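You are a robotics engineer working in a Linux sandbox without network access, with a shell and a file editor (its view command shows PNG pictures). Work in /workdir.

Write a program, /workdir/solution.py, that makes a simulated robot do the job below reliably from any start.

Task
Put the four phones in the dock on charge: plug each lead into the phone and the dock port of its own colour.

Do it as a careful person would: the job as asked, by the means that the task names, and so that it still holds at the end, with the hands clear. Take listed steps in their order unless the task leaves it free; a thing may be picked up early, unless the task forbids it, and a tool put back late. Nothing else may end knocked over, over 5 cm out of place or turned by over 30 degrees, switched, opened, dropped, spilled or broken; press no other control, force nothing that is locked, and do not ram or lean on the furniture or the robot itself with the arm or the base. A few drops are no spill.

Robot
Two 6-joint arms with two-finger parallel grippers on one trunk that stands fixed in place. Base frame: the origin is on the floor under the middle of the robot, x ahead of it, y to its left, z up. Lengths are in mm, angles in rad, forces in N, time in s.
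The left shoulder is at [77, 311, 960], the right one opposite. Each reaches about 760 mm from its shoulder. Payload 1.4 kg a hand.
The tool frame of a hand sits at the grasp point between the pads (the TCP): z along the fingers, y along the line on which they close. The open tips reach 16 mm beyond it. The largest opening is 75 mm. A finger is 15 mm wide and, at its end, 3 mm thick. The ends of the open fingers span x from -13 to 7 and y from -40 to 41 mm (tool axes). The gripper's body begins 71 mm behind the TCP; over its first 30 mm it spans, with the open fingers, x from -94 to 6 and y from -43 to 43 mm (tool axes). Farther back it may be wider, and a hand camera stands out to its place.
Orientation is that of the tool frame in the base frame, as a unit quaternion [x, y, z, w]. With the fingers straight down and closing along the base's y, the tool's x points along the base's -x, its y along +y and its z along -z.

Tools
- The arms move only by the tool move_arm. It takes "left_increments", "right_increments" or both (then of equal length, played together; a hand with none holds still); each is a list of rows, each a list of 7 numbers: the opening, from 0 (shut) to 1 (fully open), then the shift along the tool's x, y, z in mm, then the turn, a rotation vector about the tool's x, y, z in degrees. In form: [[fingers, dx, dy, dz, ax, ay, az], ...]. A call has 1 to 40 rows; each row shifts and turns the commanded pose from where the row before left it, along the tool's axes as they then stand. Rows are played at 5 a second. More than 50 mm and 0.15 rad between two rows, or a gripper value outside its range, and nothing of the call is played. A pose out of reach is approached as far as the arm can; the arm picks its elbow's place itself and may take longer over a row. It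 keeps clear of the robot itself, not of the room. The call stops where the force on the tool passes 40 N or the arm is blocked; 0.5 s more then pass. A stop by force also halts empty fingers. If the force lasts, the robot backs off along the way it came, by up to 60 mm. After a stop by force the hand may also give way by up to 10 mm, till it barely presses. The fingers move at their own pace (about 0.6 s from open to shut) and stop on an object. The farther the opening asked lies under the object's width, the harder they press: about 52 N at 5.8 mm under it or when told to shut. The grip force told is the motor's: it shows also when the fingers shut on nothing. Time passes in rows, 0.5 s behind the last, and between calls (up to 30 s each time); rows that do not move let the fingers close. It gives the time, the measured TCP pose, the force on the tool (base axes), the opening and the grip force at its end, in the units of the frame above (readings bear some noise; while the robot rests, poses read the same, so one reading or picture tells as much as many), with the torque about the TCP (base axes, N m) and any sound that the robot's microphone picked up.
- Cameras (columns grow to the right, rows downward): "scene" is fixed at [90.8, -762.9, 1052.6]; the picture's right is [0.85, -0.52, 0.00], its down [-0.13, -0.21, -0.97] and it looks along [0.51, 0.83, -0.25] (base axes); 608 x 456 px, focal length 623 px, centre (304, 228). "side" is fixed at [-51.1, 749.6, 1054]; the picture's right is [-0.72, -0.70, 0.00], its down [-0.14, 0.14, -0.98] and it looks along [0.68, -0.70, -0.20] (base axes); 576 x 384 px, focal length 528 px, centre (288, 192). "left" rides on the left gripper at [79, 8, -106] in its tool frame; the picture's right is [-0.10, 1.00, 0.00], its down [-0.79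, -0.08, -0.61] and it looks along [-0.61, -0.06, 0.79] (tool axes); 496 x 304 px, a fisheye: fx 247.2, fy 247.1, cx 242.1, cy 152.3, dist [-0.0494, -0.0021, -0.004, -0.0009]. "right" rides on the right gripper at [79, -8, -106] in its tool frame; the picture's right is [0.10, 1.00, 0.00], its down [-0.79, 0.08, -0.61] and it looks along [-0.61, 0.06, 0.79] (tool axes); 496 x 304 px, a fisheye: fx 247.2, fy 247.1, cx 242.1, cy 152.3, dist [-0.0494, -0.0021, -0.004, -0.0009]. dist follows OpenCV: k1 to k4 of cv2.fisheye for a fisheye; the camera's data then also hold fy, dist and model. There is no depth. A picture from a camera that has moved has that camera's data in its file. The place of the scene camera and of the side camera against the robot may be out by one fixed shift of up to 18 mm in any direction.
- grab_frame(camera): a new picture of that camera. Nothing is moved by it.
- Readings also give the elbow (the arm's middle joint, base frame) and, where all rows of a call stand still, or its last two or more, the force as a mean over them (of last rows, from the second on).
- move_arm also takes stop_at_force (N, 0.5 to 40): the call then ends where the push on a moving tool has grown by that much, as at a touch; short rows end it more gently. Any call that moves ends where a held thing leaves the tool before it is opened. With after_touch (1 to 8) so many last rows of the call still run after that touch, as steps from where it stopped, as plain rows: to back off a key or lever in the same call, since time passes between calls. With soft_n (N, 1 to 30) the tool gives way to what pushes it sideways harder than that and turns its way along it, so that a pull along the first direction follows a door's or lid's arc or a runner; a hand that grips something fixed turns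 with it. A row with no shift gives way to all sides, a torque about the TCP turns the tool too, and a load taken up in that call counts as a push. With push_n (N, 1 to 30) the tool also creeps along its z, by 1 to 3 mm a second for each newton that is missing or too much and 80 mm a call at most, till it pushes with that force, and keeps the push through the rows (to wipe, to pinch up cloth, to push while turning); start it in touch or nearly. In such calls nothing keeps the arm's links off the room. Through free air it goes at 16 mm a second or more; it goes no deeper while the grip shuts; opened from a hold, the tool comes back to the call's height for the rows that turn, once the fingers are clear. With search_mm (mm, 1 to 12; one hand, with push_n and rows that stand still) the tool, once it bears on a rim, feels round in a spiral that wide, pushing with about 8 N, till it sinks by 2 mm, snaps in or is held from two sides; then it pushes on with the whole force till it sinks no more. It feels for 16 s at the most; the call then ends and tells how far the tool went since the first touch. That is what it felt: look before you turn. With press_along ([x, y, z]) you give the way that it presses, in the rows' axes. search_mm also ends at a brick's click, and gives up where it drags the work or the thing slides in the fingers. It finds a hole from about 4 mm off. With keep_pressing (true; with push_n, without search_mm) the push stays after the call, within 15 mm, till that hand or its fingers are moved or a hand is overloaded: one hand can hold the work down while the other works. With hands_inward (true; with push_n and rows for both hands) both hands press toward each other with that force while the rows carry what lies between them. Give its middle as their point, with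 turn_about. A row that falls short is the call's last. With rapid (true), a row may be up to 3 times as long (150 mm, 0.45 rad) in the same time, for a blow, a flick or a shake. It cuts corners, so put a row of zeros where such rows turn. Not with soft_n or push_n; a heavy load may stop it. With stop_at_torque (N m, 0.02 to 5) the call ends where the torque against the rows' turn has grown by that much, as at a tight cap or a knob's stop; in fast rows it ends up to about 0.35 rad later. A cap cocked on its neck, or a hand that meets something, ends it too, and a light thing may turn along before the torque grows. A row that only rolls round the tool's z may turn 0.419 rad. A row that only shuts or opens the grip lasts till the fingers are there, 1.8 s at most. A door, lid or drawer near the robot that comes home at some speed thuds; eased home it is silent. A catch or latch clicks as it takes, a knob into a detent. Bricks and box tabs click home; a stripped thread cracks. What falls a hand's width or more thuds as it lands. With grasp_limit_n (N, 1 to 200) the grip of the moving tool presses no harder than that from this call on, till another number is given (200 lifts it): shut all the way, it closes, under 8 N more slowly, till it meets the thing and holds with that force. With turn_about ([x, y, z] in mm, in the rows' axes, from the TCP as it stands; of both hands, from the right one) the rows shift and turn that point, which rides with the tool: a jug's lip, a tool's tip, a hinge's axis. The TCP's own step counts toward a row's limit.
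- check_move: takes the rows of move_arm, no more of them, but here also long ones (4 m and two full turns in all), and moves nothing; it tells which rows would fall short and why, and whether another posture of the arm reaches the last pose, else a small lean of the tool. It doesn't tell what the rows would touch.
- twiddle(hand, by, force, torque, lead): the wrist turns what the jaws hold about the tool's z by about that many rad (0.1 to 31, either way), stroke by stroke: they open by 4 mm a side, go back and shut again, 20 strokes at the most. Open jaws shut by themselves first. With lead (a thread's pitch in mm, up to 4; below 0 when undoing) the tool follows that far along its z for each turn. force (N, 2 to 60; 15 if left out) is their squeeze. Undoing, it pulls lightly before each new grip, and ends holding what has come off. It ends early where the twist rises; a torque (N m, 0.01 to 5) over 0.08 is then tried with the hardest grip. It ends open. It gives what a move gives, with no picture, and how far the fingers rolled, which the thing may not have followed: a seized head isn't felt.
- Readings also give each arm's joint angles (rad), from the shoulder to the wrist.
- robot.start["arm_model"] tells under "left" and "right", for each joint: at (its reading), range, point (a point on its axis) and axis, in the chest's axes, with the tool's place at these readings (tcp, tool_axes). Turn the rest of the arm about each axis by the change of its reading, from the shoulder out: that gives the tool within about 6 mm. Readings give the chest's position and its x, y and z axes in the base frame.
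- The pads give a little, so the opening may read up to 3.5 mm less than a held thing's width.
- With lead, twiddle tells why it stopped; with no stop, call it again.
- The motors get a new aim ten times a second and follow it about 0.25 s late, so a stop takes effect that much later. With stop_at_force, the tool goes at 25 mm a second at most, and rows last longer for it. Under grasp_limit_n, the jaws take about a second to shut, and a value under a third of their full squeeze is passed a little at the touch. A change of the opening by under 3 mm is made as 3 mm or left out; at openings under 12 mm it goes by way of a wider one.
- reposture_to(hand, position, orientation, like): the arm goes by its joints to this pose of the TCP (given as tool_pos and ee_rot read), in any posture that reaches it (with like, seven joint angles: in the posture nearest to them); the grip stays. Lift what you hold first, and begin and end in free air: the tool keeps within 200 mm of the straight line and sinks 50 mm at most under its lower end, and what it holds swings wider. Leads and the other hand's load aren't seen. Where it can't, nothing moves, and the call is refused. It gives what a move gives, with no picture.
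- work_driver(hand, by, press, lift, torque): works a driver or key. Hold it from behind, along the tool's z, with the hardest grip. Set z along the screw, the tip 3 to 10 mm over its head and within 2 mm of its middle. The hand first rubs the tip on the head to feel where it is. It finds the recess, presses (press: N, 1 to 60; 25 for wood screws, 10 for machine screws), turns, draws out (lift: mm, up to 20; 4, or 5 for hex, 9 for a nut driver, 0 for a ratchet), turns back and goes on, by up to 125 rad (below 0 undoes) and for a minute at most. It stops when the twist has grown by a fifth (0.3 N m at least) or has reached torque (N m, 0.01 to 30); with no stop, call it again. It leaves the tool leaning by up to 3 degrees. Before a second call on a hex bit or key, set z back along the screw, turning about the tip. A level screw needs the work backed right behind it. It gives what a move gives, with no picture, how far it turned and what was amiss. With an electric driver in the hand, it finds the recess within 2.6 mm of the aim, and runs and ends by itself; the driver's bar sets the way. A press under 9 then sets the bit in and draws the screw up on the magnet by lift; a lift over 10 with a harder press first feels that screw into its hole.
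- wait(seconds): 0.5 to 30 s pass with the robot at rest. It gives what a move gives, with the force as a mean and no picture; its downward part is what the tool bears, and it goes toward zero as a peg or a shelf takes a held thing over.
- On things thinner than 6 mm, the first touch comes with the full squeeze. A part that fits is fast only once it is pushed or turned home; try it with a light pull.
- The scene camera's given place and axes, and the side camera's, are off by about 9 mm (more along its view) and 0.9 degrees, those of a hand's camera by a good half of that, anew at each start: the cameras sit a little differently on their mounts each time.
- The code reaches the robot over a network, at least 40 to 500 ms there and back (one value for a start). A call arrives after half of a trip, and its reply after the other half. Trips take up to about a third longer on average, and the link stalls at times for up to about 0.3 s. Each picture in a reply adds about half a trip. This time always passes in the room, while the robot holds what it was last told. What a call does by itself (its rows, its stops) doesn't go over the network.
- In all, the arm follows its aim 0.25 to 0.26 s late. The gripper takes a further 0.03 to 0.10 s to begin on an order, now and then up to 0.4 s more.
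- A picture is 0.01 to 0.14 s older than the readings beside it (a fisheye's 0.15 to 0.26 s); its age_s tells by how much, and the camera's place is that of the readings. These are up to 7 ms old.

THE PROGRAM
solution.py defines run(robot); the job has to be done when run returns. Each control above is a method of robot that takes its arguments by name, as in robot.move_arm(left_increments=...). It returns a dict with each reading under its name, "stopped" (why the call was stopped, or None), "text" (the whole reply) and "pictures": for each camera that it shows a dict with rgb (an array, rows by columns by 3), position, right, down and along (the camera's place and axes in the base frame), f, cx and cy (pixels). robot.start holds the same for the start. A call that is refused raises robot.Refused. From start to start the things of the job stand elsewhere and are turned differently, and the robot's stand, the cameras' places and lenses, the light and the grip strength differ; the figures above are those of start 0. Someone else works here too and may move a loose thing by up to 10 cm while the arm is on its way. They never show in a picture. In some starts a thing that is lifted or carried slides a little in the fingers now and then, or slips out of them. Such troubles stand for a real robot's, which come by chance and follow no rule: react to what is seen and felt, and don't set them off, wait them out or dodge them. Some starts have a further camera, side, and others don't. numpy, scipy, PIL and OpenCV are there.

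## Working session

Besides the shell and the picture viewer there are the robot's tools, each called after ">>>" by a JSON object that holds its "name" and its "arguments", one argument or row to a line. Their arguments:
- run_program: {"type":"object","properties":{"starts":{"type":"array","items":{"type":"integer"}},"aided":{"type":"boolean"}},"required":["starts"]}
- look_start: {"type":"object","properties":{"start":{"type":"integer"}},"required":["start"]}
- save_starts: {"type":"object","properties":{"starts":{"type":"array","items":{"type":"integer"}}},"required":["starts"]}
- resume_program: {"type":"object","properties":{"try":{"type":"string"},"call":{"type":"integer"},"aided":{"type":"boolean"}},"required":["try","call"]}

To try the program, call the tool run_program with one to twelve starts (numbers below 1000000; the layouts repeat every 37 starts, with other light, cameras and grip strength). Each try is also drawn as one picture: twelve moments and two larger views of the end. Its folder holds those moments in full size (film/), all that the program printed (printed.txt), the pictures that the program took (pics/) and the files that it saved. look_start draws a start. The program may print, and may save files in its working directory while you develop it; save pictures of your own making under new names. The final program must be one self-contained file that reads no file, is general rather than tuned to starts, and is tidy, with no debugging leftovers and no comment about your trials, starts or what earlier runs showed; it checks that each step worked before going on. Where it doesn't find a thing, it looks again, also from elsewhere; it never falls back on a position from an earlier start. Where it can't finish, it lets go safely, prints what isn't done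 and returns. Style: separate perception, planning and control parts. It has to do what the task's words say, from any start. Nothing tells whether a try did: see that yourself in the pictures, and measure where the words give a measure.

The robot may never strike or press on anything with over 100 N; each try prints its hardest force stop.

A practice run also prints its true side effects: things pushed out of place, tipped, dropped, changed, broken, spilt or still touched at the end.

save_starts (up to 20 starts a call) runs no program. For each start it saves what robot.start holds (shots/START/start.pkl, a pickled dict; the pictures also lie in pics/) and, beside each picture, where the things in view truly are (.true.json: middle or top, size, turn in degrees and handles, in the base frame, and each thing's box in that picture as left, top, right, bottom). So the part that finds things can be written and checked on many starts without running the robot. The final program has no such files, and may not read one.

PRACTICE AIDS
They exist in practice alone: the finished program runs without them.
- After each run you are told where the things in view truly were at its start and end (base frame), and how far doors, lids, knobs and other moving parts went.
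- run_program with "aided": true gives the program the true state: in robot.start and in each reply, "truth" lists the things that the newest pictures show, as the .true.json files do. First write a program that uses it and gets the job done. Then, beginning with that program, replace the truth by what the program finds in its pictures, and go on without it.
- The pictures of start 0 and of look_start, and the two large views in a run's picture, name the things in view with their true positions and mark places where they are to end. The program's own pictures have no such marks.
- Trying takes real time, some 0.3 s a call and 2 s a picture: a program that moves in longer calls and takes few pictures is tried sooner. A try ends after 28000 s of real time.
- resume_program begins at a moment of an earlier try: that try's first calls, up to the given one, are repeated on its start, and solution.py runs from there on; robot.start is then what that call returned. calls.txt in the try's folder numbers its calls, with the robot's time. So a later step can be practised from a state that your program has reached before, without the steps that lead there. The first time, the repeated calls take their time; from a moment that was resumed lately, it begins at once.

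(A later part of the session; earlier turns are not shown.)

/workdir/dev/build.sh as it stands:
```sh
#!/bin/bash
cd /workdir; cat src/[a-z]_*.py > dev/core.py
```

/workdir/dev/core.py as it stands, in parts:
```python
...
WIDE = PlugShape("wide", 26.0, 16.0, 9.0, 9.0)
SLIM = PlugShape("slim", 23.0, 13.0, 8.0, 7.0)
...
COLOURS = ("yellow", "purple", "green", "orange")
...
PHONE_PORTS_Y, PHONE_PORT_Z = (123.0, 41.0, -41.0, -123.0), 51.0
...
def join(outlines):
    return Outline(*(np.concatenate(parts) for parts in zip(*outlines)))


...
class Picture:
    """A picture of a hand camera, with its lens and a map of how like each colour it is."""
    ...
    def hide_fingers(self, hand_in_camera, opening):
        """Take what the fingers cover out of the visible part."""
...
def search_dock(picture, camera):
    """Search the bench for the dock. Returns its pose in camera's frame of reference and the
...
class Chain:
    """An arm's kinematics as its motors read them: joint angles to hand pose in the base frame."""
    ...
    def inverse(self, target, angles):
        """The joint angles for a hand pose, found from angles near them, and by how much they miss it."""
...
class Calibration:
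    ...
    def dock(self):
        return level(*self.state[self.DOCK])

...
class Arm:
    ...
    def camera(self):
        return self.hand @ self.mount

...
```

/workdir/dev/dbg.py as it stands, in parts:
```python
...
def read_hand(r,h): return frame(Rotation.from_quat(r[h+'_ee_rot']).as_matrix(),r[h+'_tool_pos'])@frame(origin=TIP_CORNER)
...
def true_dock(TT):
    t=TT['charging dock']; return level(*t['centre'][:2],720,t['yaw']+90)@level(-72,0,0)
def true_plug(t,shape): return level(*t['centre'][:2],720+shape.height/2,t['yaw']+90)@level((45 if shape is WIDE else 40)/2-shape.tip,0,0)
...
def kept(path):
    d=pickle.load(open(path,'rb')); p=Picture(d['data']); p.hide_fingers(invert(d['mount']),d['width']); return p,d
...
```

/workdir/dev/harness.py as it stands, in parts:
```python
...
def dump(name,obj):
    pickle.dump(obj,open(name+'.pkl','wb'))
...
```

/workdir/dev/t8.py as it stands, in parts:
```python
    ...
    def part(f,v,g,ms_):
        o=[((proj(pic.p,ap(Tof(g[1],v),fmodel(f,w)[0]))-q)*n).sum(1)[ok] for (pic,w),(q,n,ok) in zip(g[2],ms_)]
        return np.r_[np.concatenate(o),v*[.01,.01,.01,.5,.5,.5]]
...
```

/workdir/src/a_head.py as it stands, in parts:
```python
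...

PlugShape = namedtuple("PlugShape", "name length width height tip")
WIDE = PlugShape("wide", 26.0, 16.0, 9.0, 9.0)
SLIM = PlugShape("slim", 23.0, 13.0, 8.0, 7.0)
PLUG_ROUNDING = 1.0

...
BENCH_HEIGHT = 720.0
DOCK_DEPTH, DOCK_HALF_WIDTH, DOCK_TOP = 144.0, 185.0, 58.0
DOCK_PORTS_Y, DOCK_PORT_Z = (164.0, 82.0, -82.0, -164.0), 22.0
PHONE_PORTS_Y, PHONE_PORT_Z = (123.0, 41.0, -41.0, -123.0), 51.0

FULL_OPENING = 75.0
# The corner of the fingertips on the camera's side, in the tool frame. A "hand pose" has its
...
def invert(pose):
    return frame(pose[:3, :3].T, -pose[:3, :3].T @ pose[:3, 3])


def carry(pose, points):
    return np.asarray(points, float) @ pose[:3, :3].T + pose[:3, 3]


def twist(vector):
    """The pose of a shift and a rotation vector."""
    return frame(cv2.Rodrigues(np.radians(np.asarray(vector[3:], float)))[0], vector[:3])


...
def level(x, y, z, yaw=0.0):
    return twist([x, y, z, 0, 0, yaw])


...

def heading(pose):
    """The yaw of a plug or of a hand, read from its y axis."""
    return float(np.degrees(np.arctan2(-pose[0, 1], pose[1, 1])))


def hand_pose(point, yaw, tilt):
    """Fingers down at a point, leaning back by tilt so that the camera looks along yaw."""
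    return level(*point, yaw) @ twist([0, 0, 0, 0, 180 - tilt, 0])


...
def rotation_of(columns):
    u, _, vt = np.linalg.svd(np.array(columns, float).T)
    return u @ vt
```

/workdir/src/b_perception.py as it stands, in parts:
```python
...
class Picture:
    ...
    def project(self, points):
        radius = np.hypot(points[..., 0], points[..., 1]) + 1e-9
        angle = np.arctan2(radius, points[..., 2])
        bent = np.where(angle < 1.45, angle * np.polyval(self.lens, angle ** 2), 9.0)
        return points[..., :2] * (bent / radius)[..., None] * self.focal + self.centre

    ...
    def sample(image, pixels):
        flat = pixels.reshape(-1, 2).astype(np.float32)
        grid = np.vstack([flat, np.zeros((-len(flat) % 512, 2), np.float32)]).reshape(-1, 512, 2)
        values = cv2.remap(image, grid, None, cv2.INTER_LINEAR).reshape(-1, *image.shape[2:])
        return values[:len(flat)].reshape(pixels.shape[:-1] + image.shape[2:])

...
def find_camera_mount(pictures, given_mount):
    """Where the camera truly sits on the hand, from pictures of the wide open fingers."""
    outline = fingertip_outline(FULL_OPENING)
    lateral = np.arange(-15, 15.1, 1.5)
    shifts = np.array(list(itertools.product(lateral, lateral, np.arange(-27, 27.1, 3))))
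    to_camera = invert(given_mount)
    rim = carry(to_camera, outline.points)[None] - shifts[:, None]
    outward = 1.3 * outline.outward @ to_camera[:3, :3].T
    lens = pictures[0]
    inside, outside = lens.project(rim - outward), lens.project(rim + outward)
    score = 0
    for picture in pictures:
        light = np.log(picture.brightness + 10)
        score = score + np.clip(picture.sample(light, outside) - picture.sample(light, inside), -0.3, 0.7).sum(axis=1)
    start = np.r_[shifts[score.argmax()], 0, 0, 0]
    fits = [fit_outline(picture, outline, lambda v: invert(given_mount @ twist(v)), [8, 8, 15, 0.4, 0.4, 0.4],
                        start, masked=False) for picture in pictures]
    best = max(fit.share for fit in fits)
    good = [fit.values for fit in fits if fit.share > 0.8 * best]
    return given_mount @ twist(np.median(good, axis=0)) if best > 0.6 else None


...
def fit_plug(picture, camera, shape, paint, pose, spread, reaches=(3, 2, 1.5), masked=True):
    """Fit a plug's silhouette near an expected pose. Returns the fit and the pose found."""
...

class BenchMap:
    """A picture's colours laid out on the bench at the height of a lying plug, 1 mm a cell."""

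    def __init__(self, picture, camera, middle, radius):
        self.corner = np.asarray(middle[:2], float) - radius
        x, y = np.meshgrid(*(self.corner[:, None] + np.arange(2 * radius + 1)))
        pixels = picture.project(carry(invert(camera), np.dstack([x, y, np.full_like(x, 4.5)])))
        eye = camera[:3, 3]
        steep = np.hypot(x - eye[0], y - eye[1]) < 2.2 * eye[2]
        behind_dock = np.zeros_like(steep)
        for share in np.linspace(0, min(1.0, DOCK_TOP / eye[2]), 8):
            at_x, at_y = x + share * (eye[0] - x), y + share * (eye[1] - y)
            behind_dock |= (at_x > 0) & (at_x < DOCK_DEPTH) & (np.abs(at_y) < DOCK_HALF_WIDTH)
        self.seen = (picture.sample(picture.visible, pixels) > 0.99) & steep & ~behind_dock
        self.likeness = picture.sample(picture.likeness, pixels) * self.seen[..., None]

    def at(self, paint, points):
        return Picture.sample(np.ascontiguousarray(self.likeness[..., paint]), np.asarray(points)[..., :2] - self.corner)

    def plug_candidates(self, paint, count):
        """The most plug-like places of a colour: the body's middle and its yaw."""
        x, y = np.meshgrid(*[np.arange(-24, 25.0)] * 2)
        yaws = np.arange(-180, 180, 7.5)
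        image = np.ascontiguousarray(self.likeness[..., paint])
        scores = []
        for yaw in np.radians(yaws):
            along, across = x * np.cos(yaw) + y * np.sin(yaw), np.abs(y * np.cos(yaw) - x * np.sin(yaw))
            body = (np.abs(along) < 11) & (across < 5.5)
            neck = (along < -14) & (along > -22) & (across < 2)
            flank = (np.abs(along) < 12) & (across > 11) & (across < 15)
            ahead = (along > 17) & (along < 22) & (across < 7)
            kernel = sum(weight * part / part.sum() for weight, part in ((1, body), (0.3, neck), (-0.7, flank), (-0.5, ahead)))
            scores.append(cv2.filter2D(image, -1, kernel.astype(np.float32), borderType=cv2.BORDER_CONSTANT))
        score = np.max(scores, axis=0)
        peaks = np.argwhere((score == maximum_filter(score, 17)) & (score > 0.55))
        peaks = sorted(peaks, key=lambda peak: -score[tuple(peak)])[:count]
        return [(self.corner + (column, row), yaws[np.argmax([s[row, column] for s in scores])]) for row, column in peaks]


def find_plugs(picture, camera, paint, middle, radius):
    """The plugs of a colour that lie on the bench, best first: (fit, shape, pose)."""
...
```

View /workdir/v/u7.png

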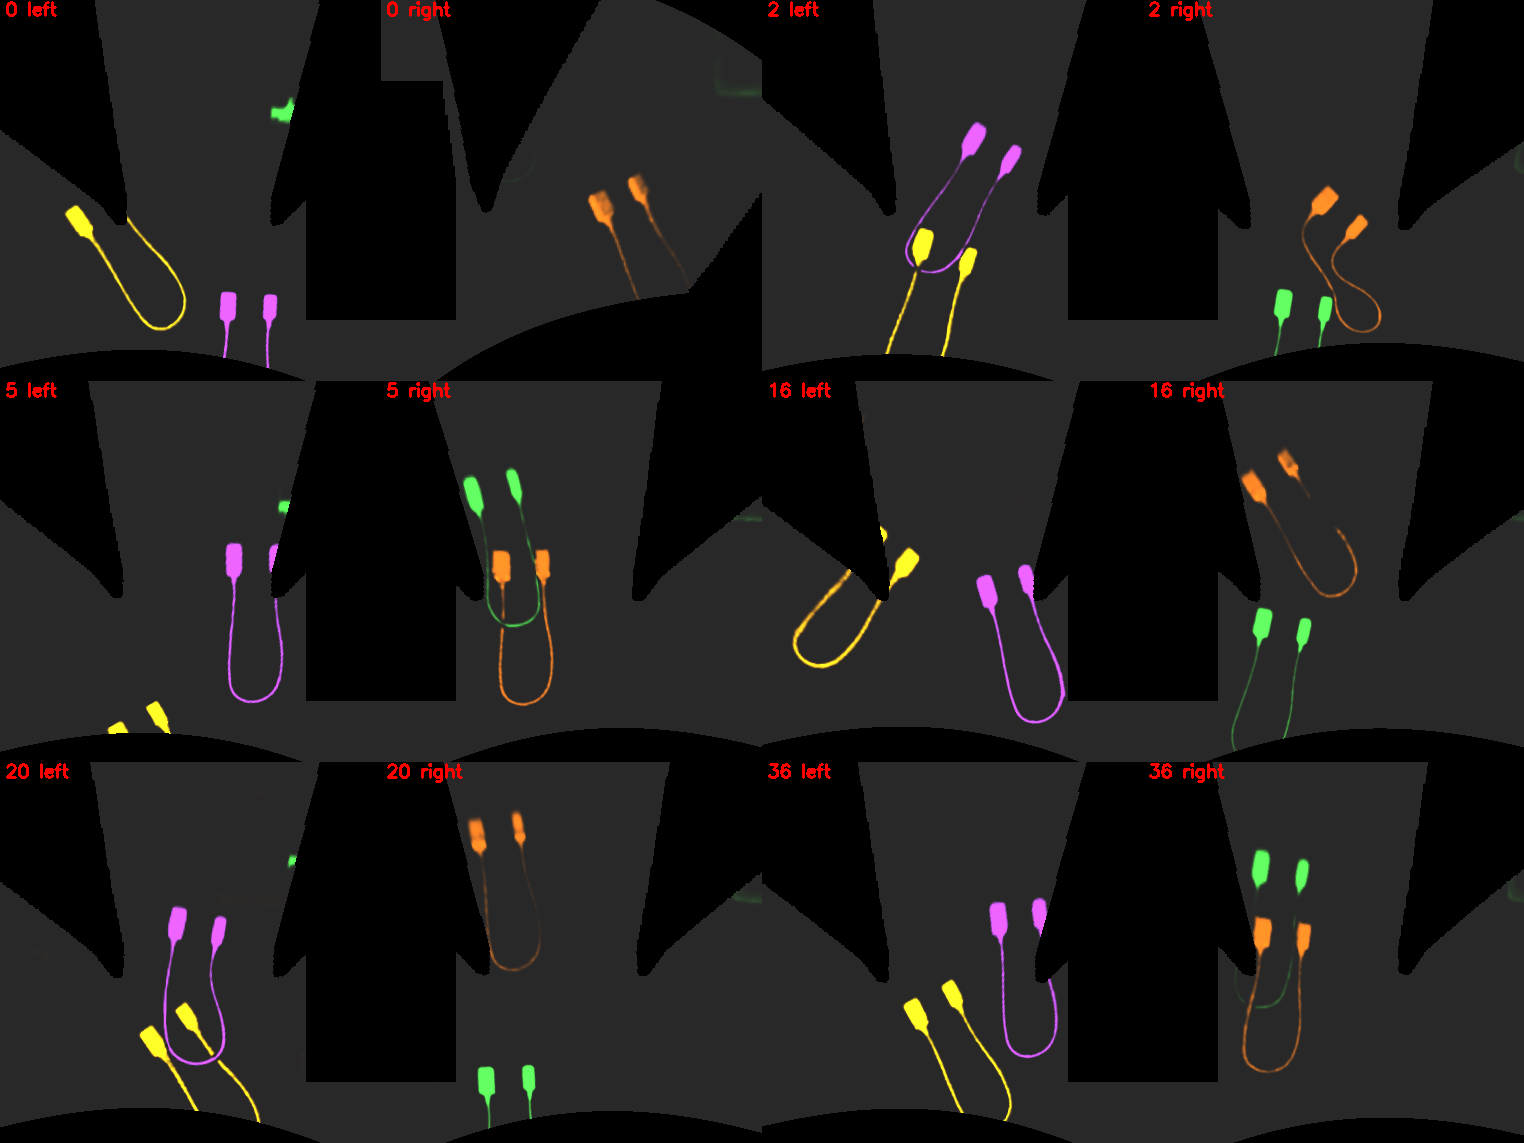

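```bash
cd /workdir; cat > dev/u8.py <<'E'
from dbg import *
TT=pickle.load(open('dev/truths.pkl','rb')); DD={}
for s in range(37):
    T=TT[s]; st=pickle.load(open(f'shots/{s}/start.pkl','rb'))
    D=None
    if 'charging dock' in T: D=true_dock(T); how='t'
    else:
        for c,y in zip(COLOURS,PHONE_PORTS_Y):
            t=T.get(c+' phone')
            if t: D=level(*t['centre'][:2],720,t['yaw']+90)@level(-69.5,-y,0); how='p'
    if D is None:
        fs=glob.glob(f'runs/014_start{s}/005_left.pkl')
        if fs: D=true_dock(pickle.load(open(fs[0],'rb'))['truth']); how='r'
    if D is None:
        for side in ('left','right'):
            p=Picture(st['pictures'][side]); p.hide_fingers(invert(p.read_pose)@read_hand(st,side),75); f=search_dock(p,p.read_pose)
            if f: D=f[0]; how='s'
    if D is None: print(s,'?'); continue
    DD[s]=D
    out=f'{s:2d}{how} dock({D[0,3]:4.0f},{D[1,3]:4.0f},{heading(D):3.0f}) |'
    for c in COLOURS:
        w=true_plug(T[f'wide {c} plug'],WIDE); p=invert(D)@w; out+=f' {c[0]}({p[0,3]:4.0f},{p[1,3]:4.0f},{heading(p):3.0f})'
    ch={h:Chain(st,h) for h in ('left','right')}
    def ok(h,H):
        q=np.array(st[h+'_joint angles'])[Chain.JOINTS]; q,m=ch[h].inverse(H,q); q,m=ch[h].inverse(H,q); return m<.5
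    out+=' grasp '
    for c,h in zip(COLOURS,('left','left','right','right')):
        for sh in (WIDE,SLIM):
            w=true_plug(T[f'{sh.name} {c} plug'],sh); out+='.' if ok(h,hand_pose(carry(w,[-sh.length+4,0,25]),heading(w),30)) else 'X'
        out+=' '
    out+='ins '+''.join('.' if ok(h,D@hand_pose((-12,y,50),0,25)) else 'X' for y,h in zip((41,-41),('left','right')))
    print(out)
pickle.dump(DD,open('dev/docks.pkl','wb'))
E
python dev/u8.py
```

```text
 0t dock( 496,   5, -4) | y( 109, 422, 36) p(  25, 263, -2) g( 288,-186, 14) o( 129,-323, 26) grasp .. .. XX .. ins ..
 1t dock( 473,  70,  3) | y(  66, 381,-22) p( 165, 260,-19) g( 108,-240,-27) o(  38,-368,-40) grasp .. .. .. .. ins ..
 2r dock( 444, -37,  6) | y(  92, 326,-15) p( 195, 271,-31) g(  29,-253, -9) o( 131,-302,-43) grasp .. .. .. .. ins ..
 3p dock( 372, 125, -3) | y(  47, 354, 15) p( 122, 259,  7) g( 150,-215,  8) o(   2,-308, 32) grasp .. .. .. .. ins ..
 4t dock( 388,  28, -9) | y(  16, 328, 39) p( 124, 294, 12) g( 140,-217, 12) o(  89,-309, 20) grasp .. .. .. .. ins ..
 5t dock( 418,  55, -1) | y( -21, 375, 30) p( 156, 255,  0) g( 221,-200, 14) o( 150,-231,  1) grasp .. .. .. .. ins ..
 6t dock( 371,  69,  1) | y(  77, 348,-19) p(  41, 256,-21) g(  50,-234, -3) o( 149,-220, 15) grasp .. .. .. .. ins ..
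 7s dock( 463, 126,  3) | y( 156, 316,-21) p(  77, 248,-23) g( 300,-219, -4) o(  54,-333, 24) grasp .. .. XX .. ins ..
 8t dock( 414,  28, -5) | y(  34, 385, 18) p( 127, 287,-13) g( 230,-195, 25) o( 169,-285,-24) grasp .. .. .. .. ins ..
 9s dock( 470,  42,  3) | y( 107, 382, 13) p(  33, 260,-19) g(  80,-213, -7) o( -31,-285,  7) grasp .. .. .. .. ins ..
10t dock( 428,  -6,  2) | y( 126, 390,-16) p( 127, 293, -6) g(  87,-212,  0) o( 117,-299, -1) grasp .. .. .. .. ins ..
11p dock( 419,  -5,  8) | y(  89, 368,-19) p(  83, 290,-17) g(   3,-224, 22) o(  78,-340,-16) grasp .. .. .. .. ins ..
12p dock( 422,  54,  1) | y( 104, 403, -2) p(  72, 253, -7) g( 112,-230, -4) o(  65,-349, 15) grasp .. .. .. .. ins ..
13s dock( 420,  96, -3) | y(  80, 409, 39) p(  76, 285,  3) g(  34,-217,  1) o( 226,-165, 17) grasp .. .. .. .. ins ..
14p dock( 353, 146, -1) | y(  70, 422, 32) p( 154, 330,  5) g( 209,-173,  5) o(  82,-285, 27) grasp .. .. .. .. ins ..
15p dock( 344,  48, -0) | y( 111, 402, 24) p(  88, 290, 10) g( 236,-188, -9) o( 110,-324,-29) grasp .. .. .. .. ins ..
16p dock( 434, 111,  3) | y( 178, 372,-37) p( 124, 270, 16) g(  90,-234,-13) o( 230,-214, 33) grasp .. .. .. XX ins ..
17p dock( 407, -46,  4) | y( 142, 374,-11) p( 195, 270,-33) g( 121,-239, -2) o(  89,-338,  8) grasp .. .. .. .. ins ..
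18t dock( 433, 110,  4) | y( 100, 368, -4) p( 107, 268,-17) g( 112,-218,  3) o(  -4,-319,-25) grasp .. .. .. .. ins ..
19t dock( 467,  11, -6) | y( 116, 369,  8) p(  19, 282,  6) g( 150,-215, 19) o(  73,-337,-20) grasp .. .. .. .. ins ..
20r dock( 499,   6,  1) | y(  51, 344, 35) p( 172, 311,-12) g(  16,-216,  3) o( 266,-201,  9) grasp .. .. .. XX ins ..
21s dock( 434,  -2, -7) | y( -62, 398,-24) p(  62, 343, 14) g( 226,-100, 10) o( 100,-279, -2) grasp .. .. .. .. ins ..
22t dock( 484, -32, -4) | y(  78, 392,  9) p( 134, 280, 28) g(  99,-222,-11) o( 159,-336, 20) grasp .. .. .. .. ins ..
23s dock( 505, -35, -0) | y(  34, 333,-30) p( 114, 282, -1) g( 214,-196, 14) o(  88,-330,-20) grasp .. .. XX .. ins ..
24t dock( 407, 175, -4) | y(  26, 326, 12) p( 127, 276, 10) g( 260,-198, -2) o(  99,-341,-31) grasp .. .. X. .. ins ..
25s dock( 531, 182,  4) | y(  82, 345,-20) p( 104, 257,-12) g(  30,-258, -6) o( -40,-345,-30) grasp .. .. .. .. ins .X
26t dock( 450, 113, -5) | y(  11, 384, 35) p(  39, 274, -6) g( 182,-208, 14) o(  90,-321, -8) grasp .. .. .. .. ins ..
27p dock( 394,  19, -0) | y( -12, 321,-10) p( 129, 289,  8) g(  31,-247,-15) o(  84,-338,  2) grasp .. .. .. .. ins ..
28r dock( 380, 107,  1) | y(  47, 337, -9) p( 138, 289,-10) g(  81,-234,  8) o( 101,-337,  7) grasp .. .. .. .. ins ..
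29t dock( 347,  56, -3) | y( 114, 356, -1) p( 169, 267,  7) g( 114,-221,  5) o(  73,-336, 13) grasp .. .. .. .. ins ..
30t dock( 408,  64,  3) | y( 153, 360,-23) p( 109, 274, -7) g(  69,-220,  1) o(  15,-331, -4) grasp .. .. .. .. ins ..
31t dock( 486, 117,  2) | y( 134, 382, 24) p( 136, 290,-11) g(  77,-233, -7) o( 106,-335,-19) grasp .. .. .. .. ins ..
32s dock( 455,  75,  2) | y( 162, 323,-28) p( 158, 249, -2) g(  78,-260, -1) o( 128,-339, -6) grasp .. .. .. .. ins ..
33t dock( 504,   5,  2) | y( 162, 351,-14) p(  91, 269,  3) g( 219,-215,  2) o(  59,-325,-24) grasp .. .. XX .. ins ..
34s dock( 523,   6,-12) | y(  23, 407, 30) p( -14, 279, 11) g( 166,-205,  6) o( 153,-343,-15) grasp .. .. .. .. ins ..
35t dock( 388, 110, -3) | y(  73, 383, 28) p(  80, 274,  4) g( 132,-210, 10) o(  88,-305,-10) grasp .. .. .. .. ins ..
36t dock( 400,  74,  1) | y(  82, 344, 28) p( 178, 257,  6) g( 231,-230,-10) o( 165,-231, -6) grasp .. .. .. .. ins ..
```

```bash
cd /workdir; python - <<'E'
import re
a=open('src/a_head.py').read()
a=a.replace('''PlugShape = namedtuple("PlugShape", "name length width height tip")
WIDE = PlugShape("wide", 26.0, 16.0, 9.0, 9.0)
SLIM = PlugShape("slim", 23.0, 13.0, 8.0, 7.0)
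''','''# The body of a plug and the length of its metal tip.
PlugShape = namedtuple("PlugShape", "name length width height tip")
WIDE = PlugShape("wide", 26.0, 16.0, 9.0, 9.0)
SLIM = PlugShape("slim", 23.0, 13.0, 8.0, 7.0)
''')
a=a.replace('''DOCK_DEPTH, DOCK_HALF_WIDTH, DOCK_TOP = 144.0, 185.0, 58.0
''','''DOCK_DEPTH, DOCK_HALF_WIDTH, DOCK_TOP = 144.0, 185.0, 58.0
# Lowest and highest corners of the dock's body and of the phones on it.
DOCK_BOXES = [((0, -DOCK_HALF_WIDTH, 0), (DOCK_DEPTH, DOCK_HALF_WIDTH, 44)), ((0, -170, 0), (DOCK_DEPTH, 170, DOCK_TOP))]
RAILS_Y, RAIL_TOP = (164.0, 82.0, 0.0, -82.0, -164.0), 54.0
''')
a+='''def port_pose(slot, shape):
    """The pose of a plug that is home in its port."""
    if shape is WIDE:
        return level(0, DOCK_PORTS_Y[slot], DOCK_PORT_Z)
    return level(0, PHONE_PORTS_Y[slot], PHONE_PORT_Z)


'''
a=a.replace('return u @ vt\n\n','return u @ vt\n\n\n').replace('\n\n\n\n','\n\n\n')
open('src/a_head.py','w').write(a)

b=open('src/b_perception.py').read()
b=b[:b.index('class BenchMap:')]
b=b.replace('return given_mount @ twist(np.median(good, axis=0)) if best > 0.6 else None','return given_mount @ twist(np.median(good, axis=0)) if best > 0.8 else None')
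b+='''class BenchMap:
    """A picture's colours laid out on the bench at the height of a lying plug, 1 mm a cell.

    What the fingers or the given boxes hide is left out.
    """

    def __init__(self, picture, camera, boxes, middle, radius):
        self.corner = np.asarray(middle[:2], float) - radius
        x, y = np.meshgrid(*(self.corner[:, None] + np.arange(2 * radius + 1)))
        cells, eye = np.dstack([x, y, np.full_like(x, 4.5)]), camera[:3, 3]
        pixels = picture.project(carry(invert(camera), cells))
        seen = (picture.sample(picture.visible, pixels) > 0.99) & (np.hypot(x - eye[0], y - eye[1]) < 2.2 * eye[2])
        for low, high in boxes:
            crossings = (np.array([np.subtract(low, 2), np.add(high, 2)])[:, None, None] - eye) / (cells - eye + 1e-9)
            seen &= crossings.min(axis=0).max(axis=-1) > np.minimum(1, crossings.max(axis=0).min(axis=-1))
        self.seen = seen.astype(np.float32)
        self.likeness = picture.sample(picture.likeness, pixels) * self.seen[..., None]

    def at(self, points):
        return Picture.sample(self.likeness, np.asarray(points)[..., :2] - self.corner)

    def shows(self, points):
        return Picture.sample(self.seen, np.asarray(points)[..., :2] - self.corner).min() > 0.99

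    def plug_candidates(self, paint, count):
        """The most plug-like places of a colour: the body's middle and its yaw."""
        x, y = np.meshgrid(*[np.arange(-24, 25.0)] * 2)
        yaws = np.arange(-180, 180, 7.5)
        image = np.ascontiguousarray(self.likeness[..., paint])
        scores = []
        for yaw in np.radians(yaws):
            along, across = x * np.cos(yaw) + y * np.sin(yaw), np.abs(y * np.cos(yaw) - x * np.sin(yaw))
            body = (np.abs(along) < 11) & (across < 5.5)
            neck = (along < -14) & (along > -22) & (across < 2)
            flank = (np.abs(along) < 12) & (across > 11) & (across < 15)
            ahead = (along > 17) & (along < 22) & (across < 7)
            kernel = sum(weight * part / part.sum() for weight, part in ((1, body), (0.3, neck), (-0.7, flank), (-0.5, ahead)))
            scores.append(cv2.filter2D(image, -1, kernel.astype(np.float32), borderType=cv2.BORDER_CONSTANT))
        score = np.max(scores, axis=0)
        peaks = np.argwhere((score == maximum_filter(score, 17)) & (score > 0.55))
        peaks = sorted(peaks, key=lambda peak: -score[tuple(peak)])[:count]
        return [(self.corner + (column, row), yaws[np.argmax([s[row, column] for s in scores])]) for row, column in peaks]

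    def follow_cord(self, paint, plug, shape):
        """Poses along the cord from a plug's rear, 5 mm apart, each with x towards the plug."""
        bends = np.array([0, -5, 5, -10, 10, -18, 18, -28, 28])
        point, yaw, sites = carry(plug, [-shape.length - 8, 0, 0])[:2], heading(plug), []
        for _ in range(26):
            ways = -np.c_[np.cos(np.radians(yaw + bends)), np.sin(np.radians(yaw + bends))]
            shown = np.sqrt(self.at(point + ways[:, None] * np.arange(3, 16, 2)[:, None])[..., paint]).mean(axis=1)
            best = np.argmax(shown - 0.002 * np.abs(bends))
            point, yaw = point + 5 * ways[best], yaw + bends[best]
            sites.append(level(*point, 0, yaw))
        return sites

    def cord_near(self, paint, site):
        """The pose of the cord next to an expected one, or None."""
        trials = [site @ level(0, y, 0, yaw) for y in np.arange(-16, 16.1, 1) for yaw in np.arange(-30, 31, 5)]
        strips = np.array([[[x, y, 0] for x in range(-12, 13, 2)] for y in (0, -1, 1, -6, 6)])
        scores = [self.at(carry(trial, strips))[..., paint].mean(axis=1) @ (0.4, 0.3, 0.3, -0.5, -0.5) for trial in trials]
        return trials[np.argmax(scores)] if max(scores) > 0.25 else None


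# A plug seen lying on the bench, with the map that it was found on.
Lying = namedtuple("Lying", "shape pose quality bench")


def find_plugs(picture, camera, bench, paint):
    """The plugs of a colour that a picture shows lying on the bench, best first."""
    found = []
    for place, yaw in bench.plug_candidates(paint, 4):
        fits = []
        for shape in (WIDE, SLIM):
            pose = level(*place, shape.height / 2, yaw) @ level(shape.length / 2, 0, 0)
            fit, pose = fit_plug(picture, camera, shape, paint, pose, [8, 8, 1.5, 2, 2, 15], (5, 3, 2, 1.5))
            if fit.share > 0.5 and fit.inliers >= 10:
                fits.append(Lying(shape, pose, fit.share - abs(fit.values[2]) / 20, bench))
        if fits:
            plug = max(fits, key=lambda entry: entry.quality)
            rim = carry(plug.pose, [[x, y, 0] for x in (-plug.shape.length - 8, 2) for y in (-7, 7)])
            neck = bench.at(carry(plug.pose, [[-plug.shape.length - 4, 0, 0]]))[0, paint]
            if bench.shows(rim) and neck > 0.3:
                found.append(plug)
    plugs = []
    for plug in sorted(found, key=lambda entry: -entry.quality):
        if all(apart(plug.pose, other.pose) > 12 for other in plugs):
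            plugs.append(plug)
    return plugs


'''
open('src/b_perception.py','w').write(b)
a=open('src/a_head.py').read()
a=a.replace('''def heading(pose):''','''def apart(pose, other):
    return float(np.linalg.norm(pose[:3, 3] - other[:3, 3]))


def heading(pose):''')
open('src/a_head.py','w').write(a)
E
bash dev/build.sh; cat > dev/u9.py <<'E'
from dbg import *
import os
for s in (0,2,4,5,6,16,20,28,36):
  for side in ('left','right'):
   if s==0 and side=='right': continue
   for f in sorted(glob.glob(f'runs/014_start{s}/0*_{side}.pkl'))[-4:]:
    p,d=kept(f); cam=d['hand']@d['mount']; t0=time.time()
    b=BenchMap(p,cam,DOCK_BOXES,(cam[0,3]+130,cam[1,3]),210); TD=true_dock(d['truth']); out=''
    for paint in ((0,1) if side=='left' else (2,3)):
        for pl in find_plugs(p,cam,b,paint):
            e=[(apart(invert(TD)@true_plug(d['truth'][f'{sh.name} {COLOURS[paint]} plug'],sh),pl.pose),sh) for sh in (WIDE,SLIM)]
            dist,sh=min(e); tp=invert(TD)@true_plug(d['truth'][f'{sh.name} {COLOURS[paint]} plug'],sh)
            out+=f' | {COLOURS[paint][0]}{pl.shape.name[0]} q{pl.quality:.2f} e{dist:.0f} a{heading(pl.pose)-heading(tp):.0f} r{apart(cam,pl.pose):.0f}'+(' WRONG' if sh is not pl.shape or dist>20 else '')
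    print(s,os.path.basename(f)[:-4],f'{time.time()-t0:.1f}',out)
E
python dev/u9.py
```

```text
0 009_left 0.7  | ys q0.90 e3 a-1 r337 | yw q0.90 e3 a1 r339 | pw q0.99 e2 a-0 r228 | ps q0.99 e2 a-1 r226
0 012_left 0.7  | yw q0.92 e3 a-1 r307 | pw q0.73 e3 a-4 r248 | ps q0.62 e2 a-4 r258
0 015_left 0.6  | ys q0.96 e6 a-1 r294 | yw q0.96 e6 a1 r296
0 018_left 0.6 
2 009_left 0.7  | yw q0.89 e3 a2 r288 | ys q0.78 e2 a2 r265 | pw q0.97 e3 a0 r354
2 012_left 0.7  | yw q0.89 e3 a3 r285 | ys q0.89 e2 a2 r276 | ps q0.93 e2 a2 r346 | pw q0.92 e3 a2 r354
2 015_left 0.6  | ps q0.98 e1 a1 r264 | pw q0.96 e1 a1 r269
2 018_left 0.6 
2 027_right 0.7  | gw q0.92 e2 a1 r225 | gs q0.78 e2 a-3 r229 | os q0.87 e3 a2 r289 | ow q0.79 e3 a4 r300
2 030_right 0.7  | gs q0.84 e2 a1 r240 | gw q0.76 e2 a3 r249 | os q0.84 e2 a5 r277 | ow q0.84 e2 a4 r293
2 033_right 0.6 
2 036_right 0.6 
4 009_left 0.7  | ys q0.79 e3 a-2 r243 | pw q0.99 e1 a0 r294 | ps q0.96 e2 a-1 r295
4 012_left 0.7  | yw q0.87 e2 a-3 r240 | ys q0.69 e3 a-6 r250 | pw q0.85 e2 a-3 r291 | ps q0.59 e1 a-4 r301
4 015_left 0.6 
4 018_left 0.6 
4 031_right 0.7  | gs q0.81 e2 a-3 r314 | ow q0.92 e2 a0 r278 | os q0.91 e2 a-0 r300
4 034_right 0.7  | gs q0.97 e3 a0 r318 | os q0.76 e3 a-3 r289 | os q0.75 e3 a4 r276 WRONG
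4 037_right 0.6  | gs q0.97 e1 a-0 r246 | gw q0.88 e1 a1 r253
4 040_right 0.6 
5 009_left 0.6  | pw q0.98 e3 a1 r313
5 012_left 0.7  | pw q0.84 e1 a-3 r316
5 015_left 0.6 
5 018_left 0.6 
5 027_right 0.7  | os q0.74 e2 a-4 r304
5 030_right 0.7  | gs q0.95 e2 a1 r369 | gw q0.90 e2 a4 r371 | os q0.95 e2 a1 r305 | ow q0.81 e2 a3 r313
5 033_right 0.7  | gw q0.90 e3 a3 r287 | gs q0.74 e7 a3 r284 | os q0.93 e4 a1 r233 | ow q0.88 e4 a3 r241
5 036_right 0.6  | gs q0.97 e5 a0 r241 | gw q0.96 e4 a2 r242
6 009_left 0.7  | ys q0.91 e4 a4 r289 | yw q0.88 e4 a2 r311 | ps q0.98 e2 a2 r255 | pw q0.97 e2 a0 r264
6 012_left 0.7  | ys q0.87 e17 a-4 r276 WRONG | ps q0.72 e9 a-7 r273 | ps q0.68 e10 a4 r266 WRONG
6 015_left 0.6 
6 018_left 0.6 
6 027_right 0.7  | gw q0.97 e1 a1 r246 | gs q0.85 e1 a-1 r248 | os q0.97 e1 a-3 r326
6 030_right 0.7  | gw q0.96 e2 a1 r270 | gs q0.89 e2 a-0 r261 | os q0.97 e2 a-2 r327
6 033_right 0.7  | os q0.95 e1 a-1 r251 | ow q0.72 e2 a2 r255
6 036_right 0.6 
16 009_left 0.7  | ys q0.99 e2 a-1 r329 | yw q0.96 e4 a4 r363 | ys q0.68 e29 a189 r351 WRONG | pw q0.98 e1 a1 r291
16 012_left 0.7  | ys q0.84 e2 a7 r310 | pw q0.79 e2 a-2 r292
16 015_left 0.7  | yw q0.95 e1 a0 r258 | ys q0.81 e2 a1 r240
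16 018_left 0.6 
16 027_right 0.6  | gs q0.96 e3 a0 r273
16 030_right 0.7  | gw q0.88 e3 a2 r289 | gs q0.85 e2 a4 r276 | os q0.92 e2 a-3 r394 | ow q0.79 e2 a-3 r383
16 033_right 0.6  | os q0.94 e3 a-1 r322 | ow q0.84 e3 a-2 r313
16 036_right 0.7  | os q0.78 e5 a-4 r272 | ow q0.73 e5 a-3 r259
20 009_left 0.8  | yw q0.97 e2 a1 r264 | ys q0.76 e2 a-3 r266 | ps q0.97 e1 a0 r321 | pw q0.97 e1 a-1 r335
20 012_left 0.7  | yw q0.90 e2 a-1 r255 | ys q0.75 e2 a-7 r265 | ps q1.00 e1 a1 r320 | pw q0.97 e1 a1 r324
20 015_left 0.7  | ps q0.99 e2 a1 r274 | pw q0.97 e2 a-0 r281
20 018_left 0.6 
20 035_right 0.7  | gw q0.98 e2 a1 r215 | gs q0.85 e1 a-3 r217
20 038_right 0.7  | gs q0.93 e2 a2 r241 | gw q0.93 e2 a0 r252 | os q0.97 e4 a0 r402 | ow q0.96 e4 a2 r405
20 041_right 0.6  | os q1.00 e1 a0 r355
20 044_right 0.6  | os q0.88 e2 a-3 r303
28 009_left 0.7  | yw q0.89 e2 a2 r254 | ys q0.89 e2 a2 r237 | ps q0.97 e1 a2 r291 | pw q0.93 e2 a1 r301
28 012_left 0.7  | ys q0.92 e2 a0 r246 | yw q0.84 e2 a2 r249 | pw q0.99 e3 a1 r298 | ps q0.84 e1 a-1 r300
28 015_left 0.6 
28 018_left 0.6 
28 035_right 0.7  | gs q0.88 e2 a-2 r261 | os q0.91 e2 a-0 r308 | ow q0.86 e2 a-3 r287
28 038_right 0.7  | gw q0.92 e3 a2 r269 | gs q0.91 e2 a1 r264 | os q0.82 e2 a4 r270 WRONG
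28 041_right 0.6 
28 044_right 0.6 
36 011_left 0.6  | yw q0.96 e1 a2 r280 | ys q0.87 e1 a-3 r281
36 014_left 0.7  | yw q0.82 e3 a-3 r266 | ys q0.72 e3 a-7 r275 | pw q0.81 e3 a-3 r329
36 017_left 0.6  | ps q0.92 e2 a-1 r262 | ps q0.82 e3 a4 r248 WRONG
36 020_left 0.6 
36 029_right 0.6  | os q0.98 e1 a-1 r331
36 032_right 0.6  | gs q0.83 e3 a5 r374 | gw q0.70 e1 a4 r386 | os q0.98 e2 a1 r327
36 035_right 0.6  | gs q0.85 e2 a3 r286 | gw q0.84 e2 a3 r297 | os q0.93 e3 a1 r250 | ow q0.72 e3 a4 r259
36 038_right 0.6  | gs q0.90 e4 a2 r249 | gw q0.86 e4 a2 r255
```

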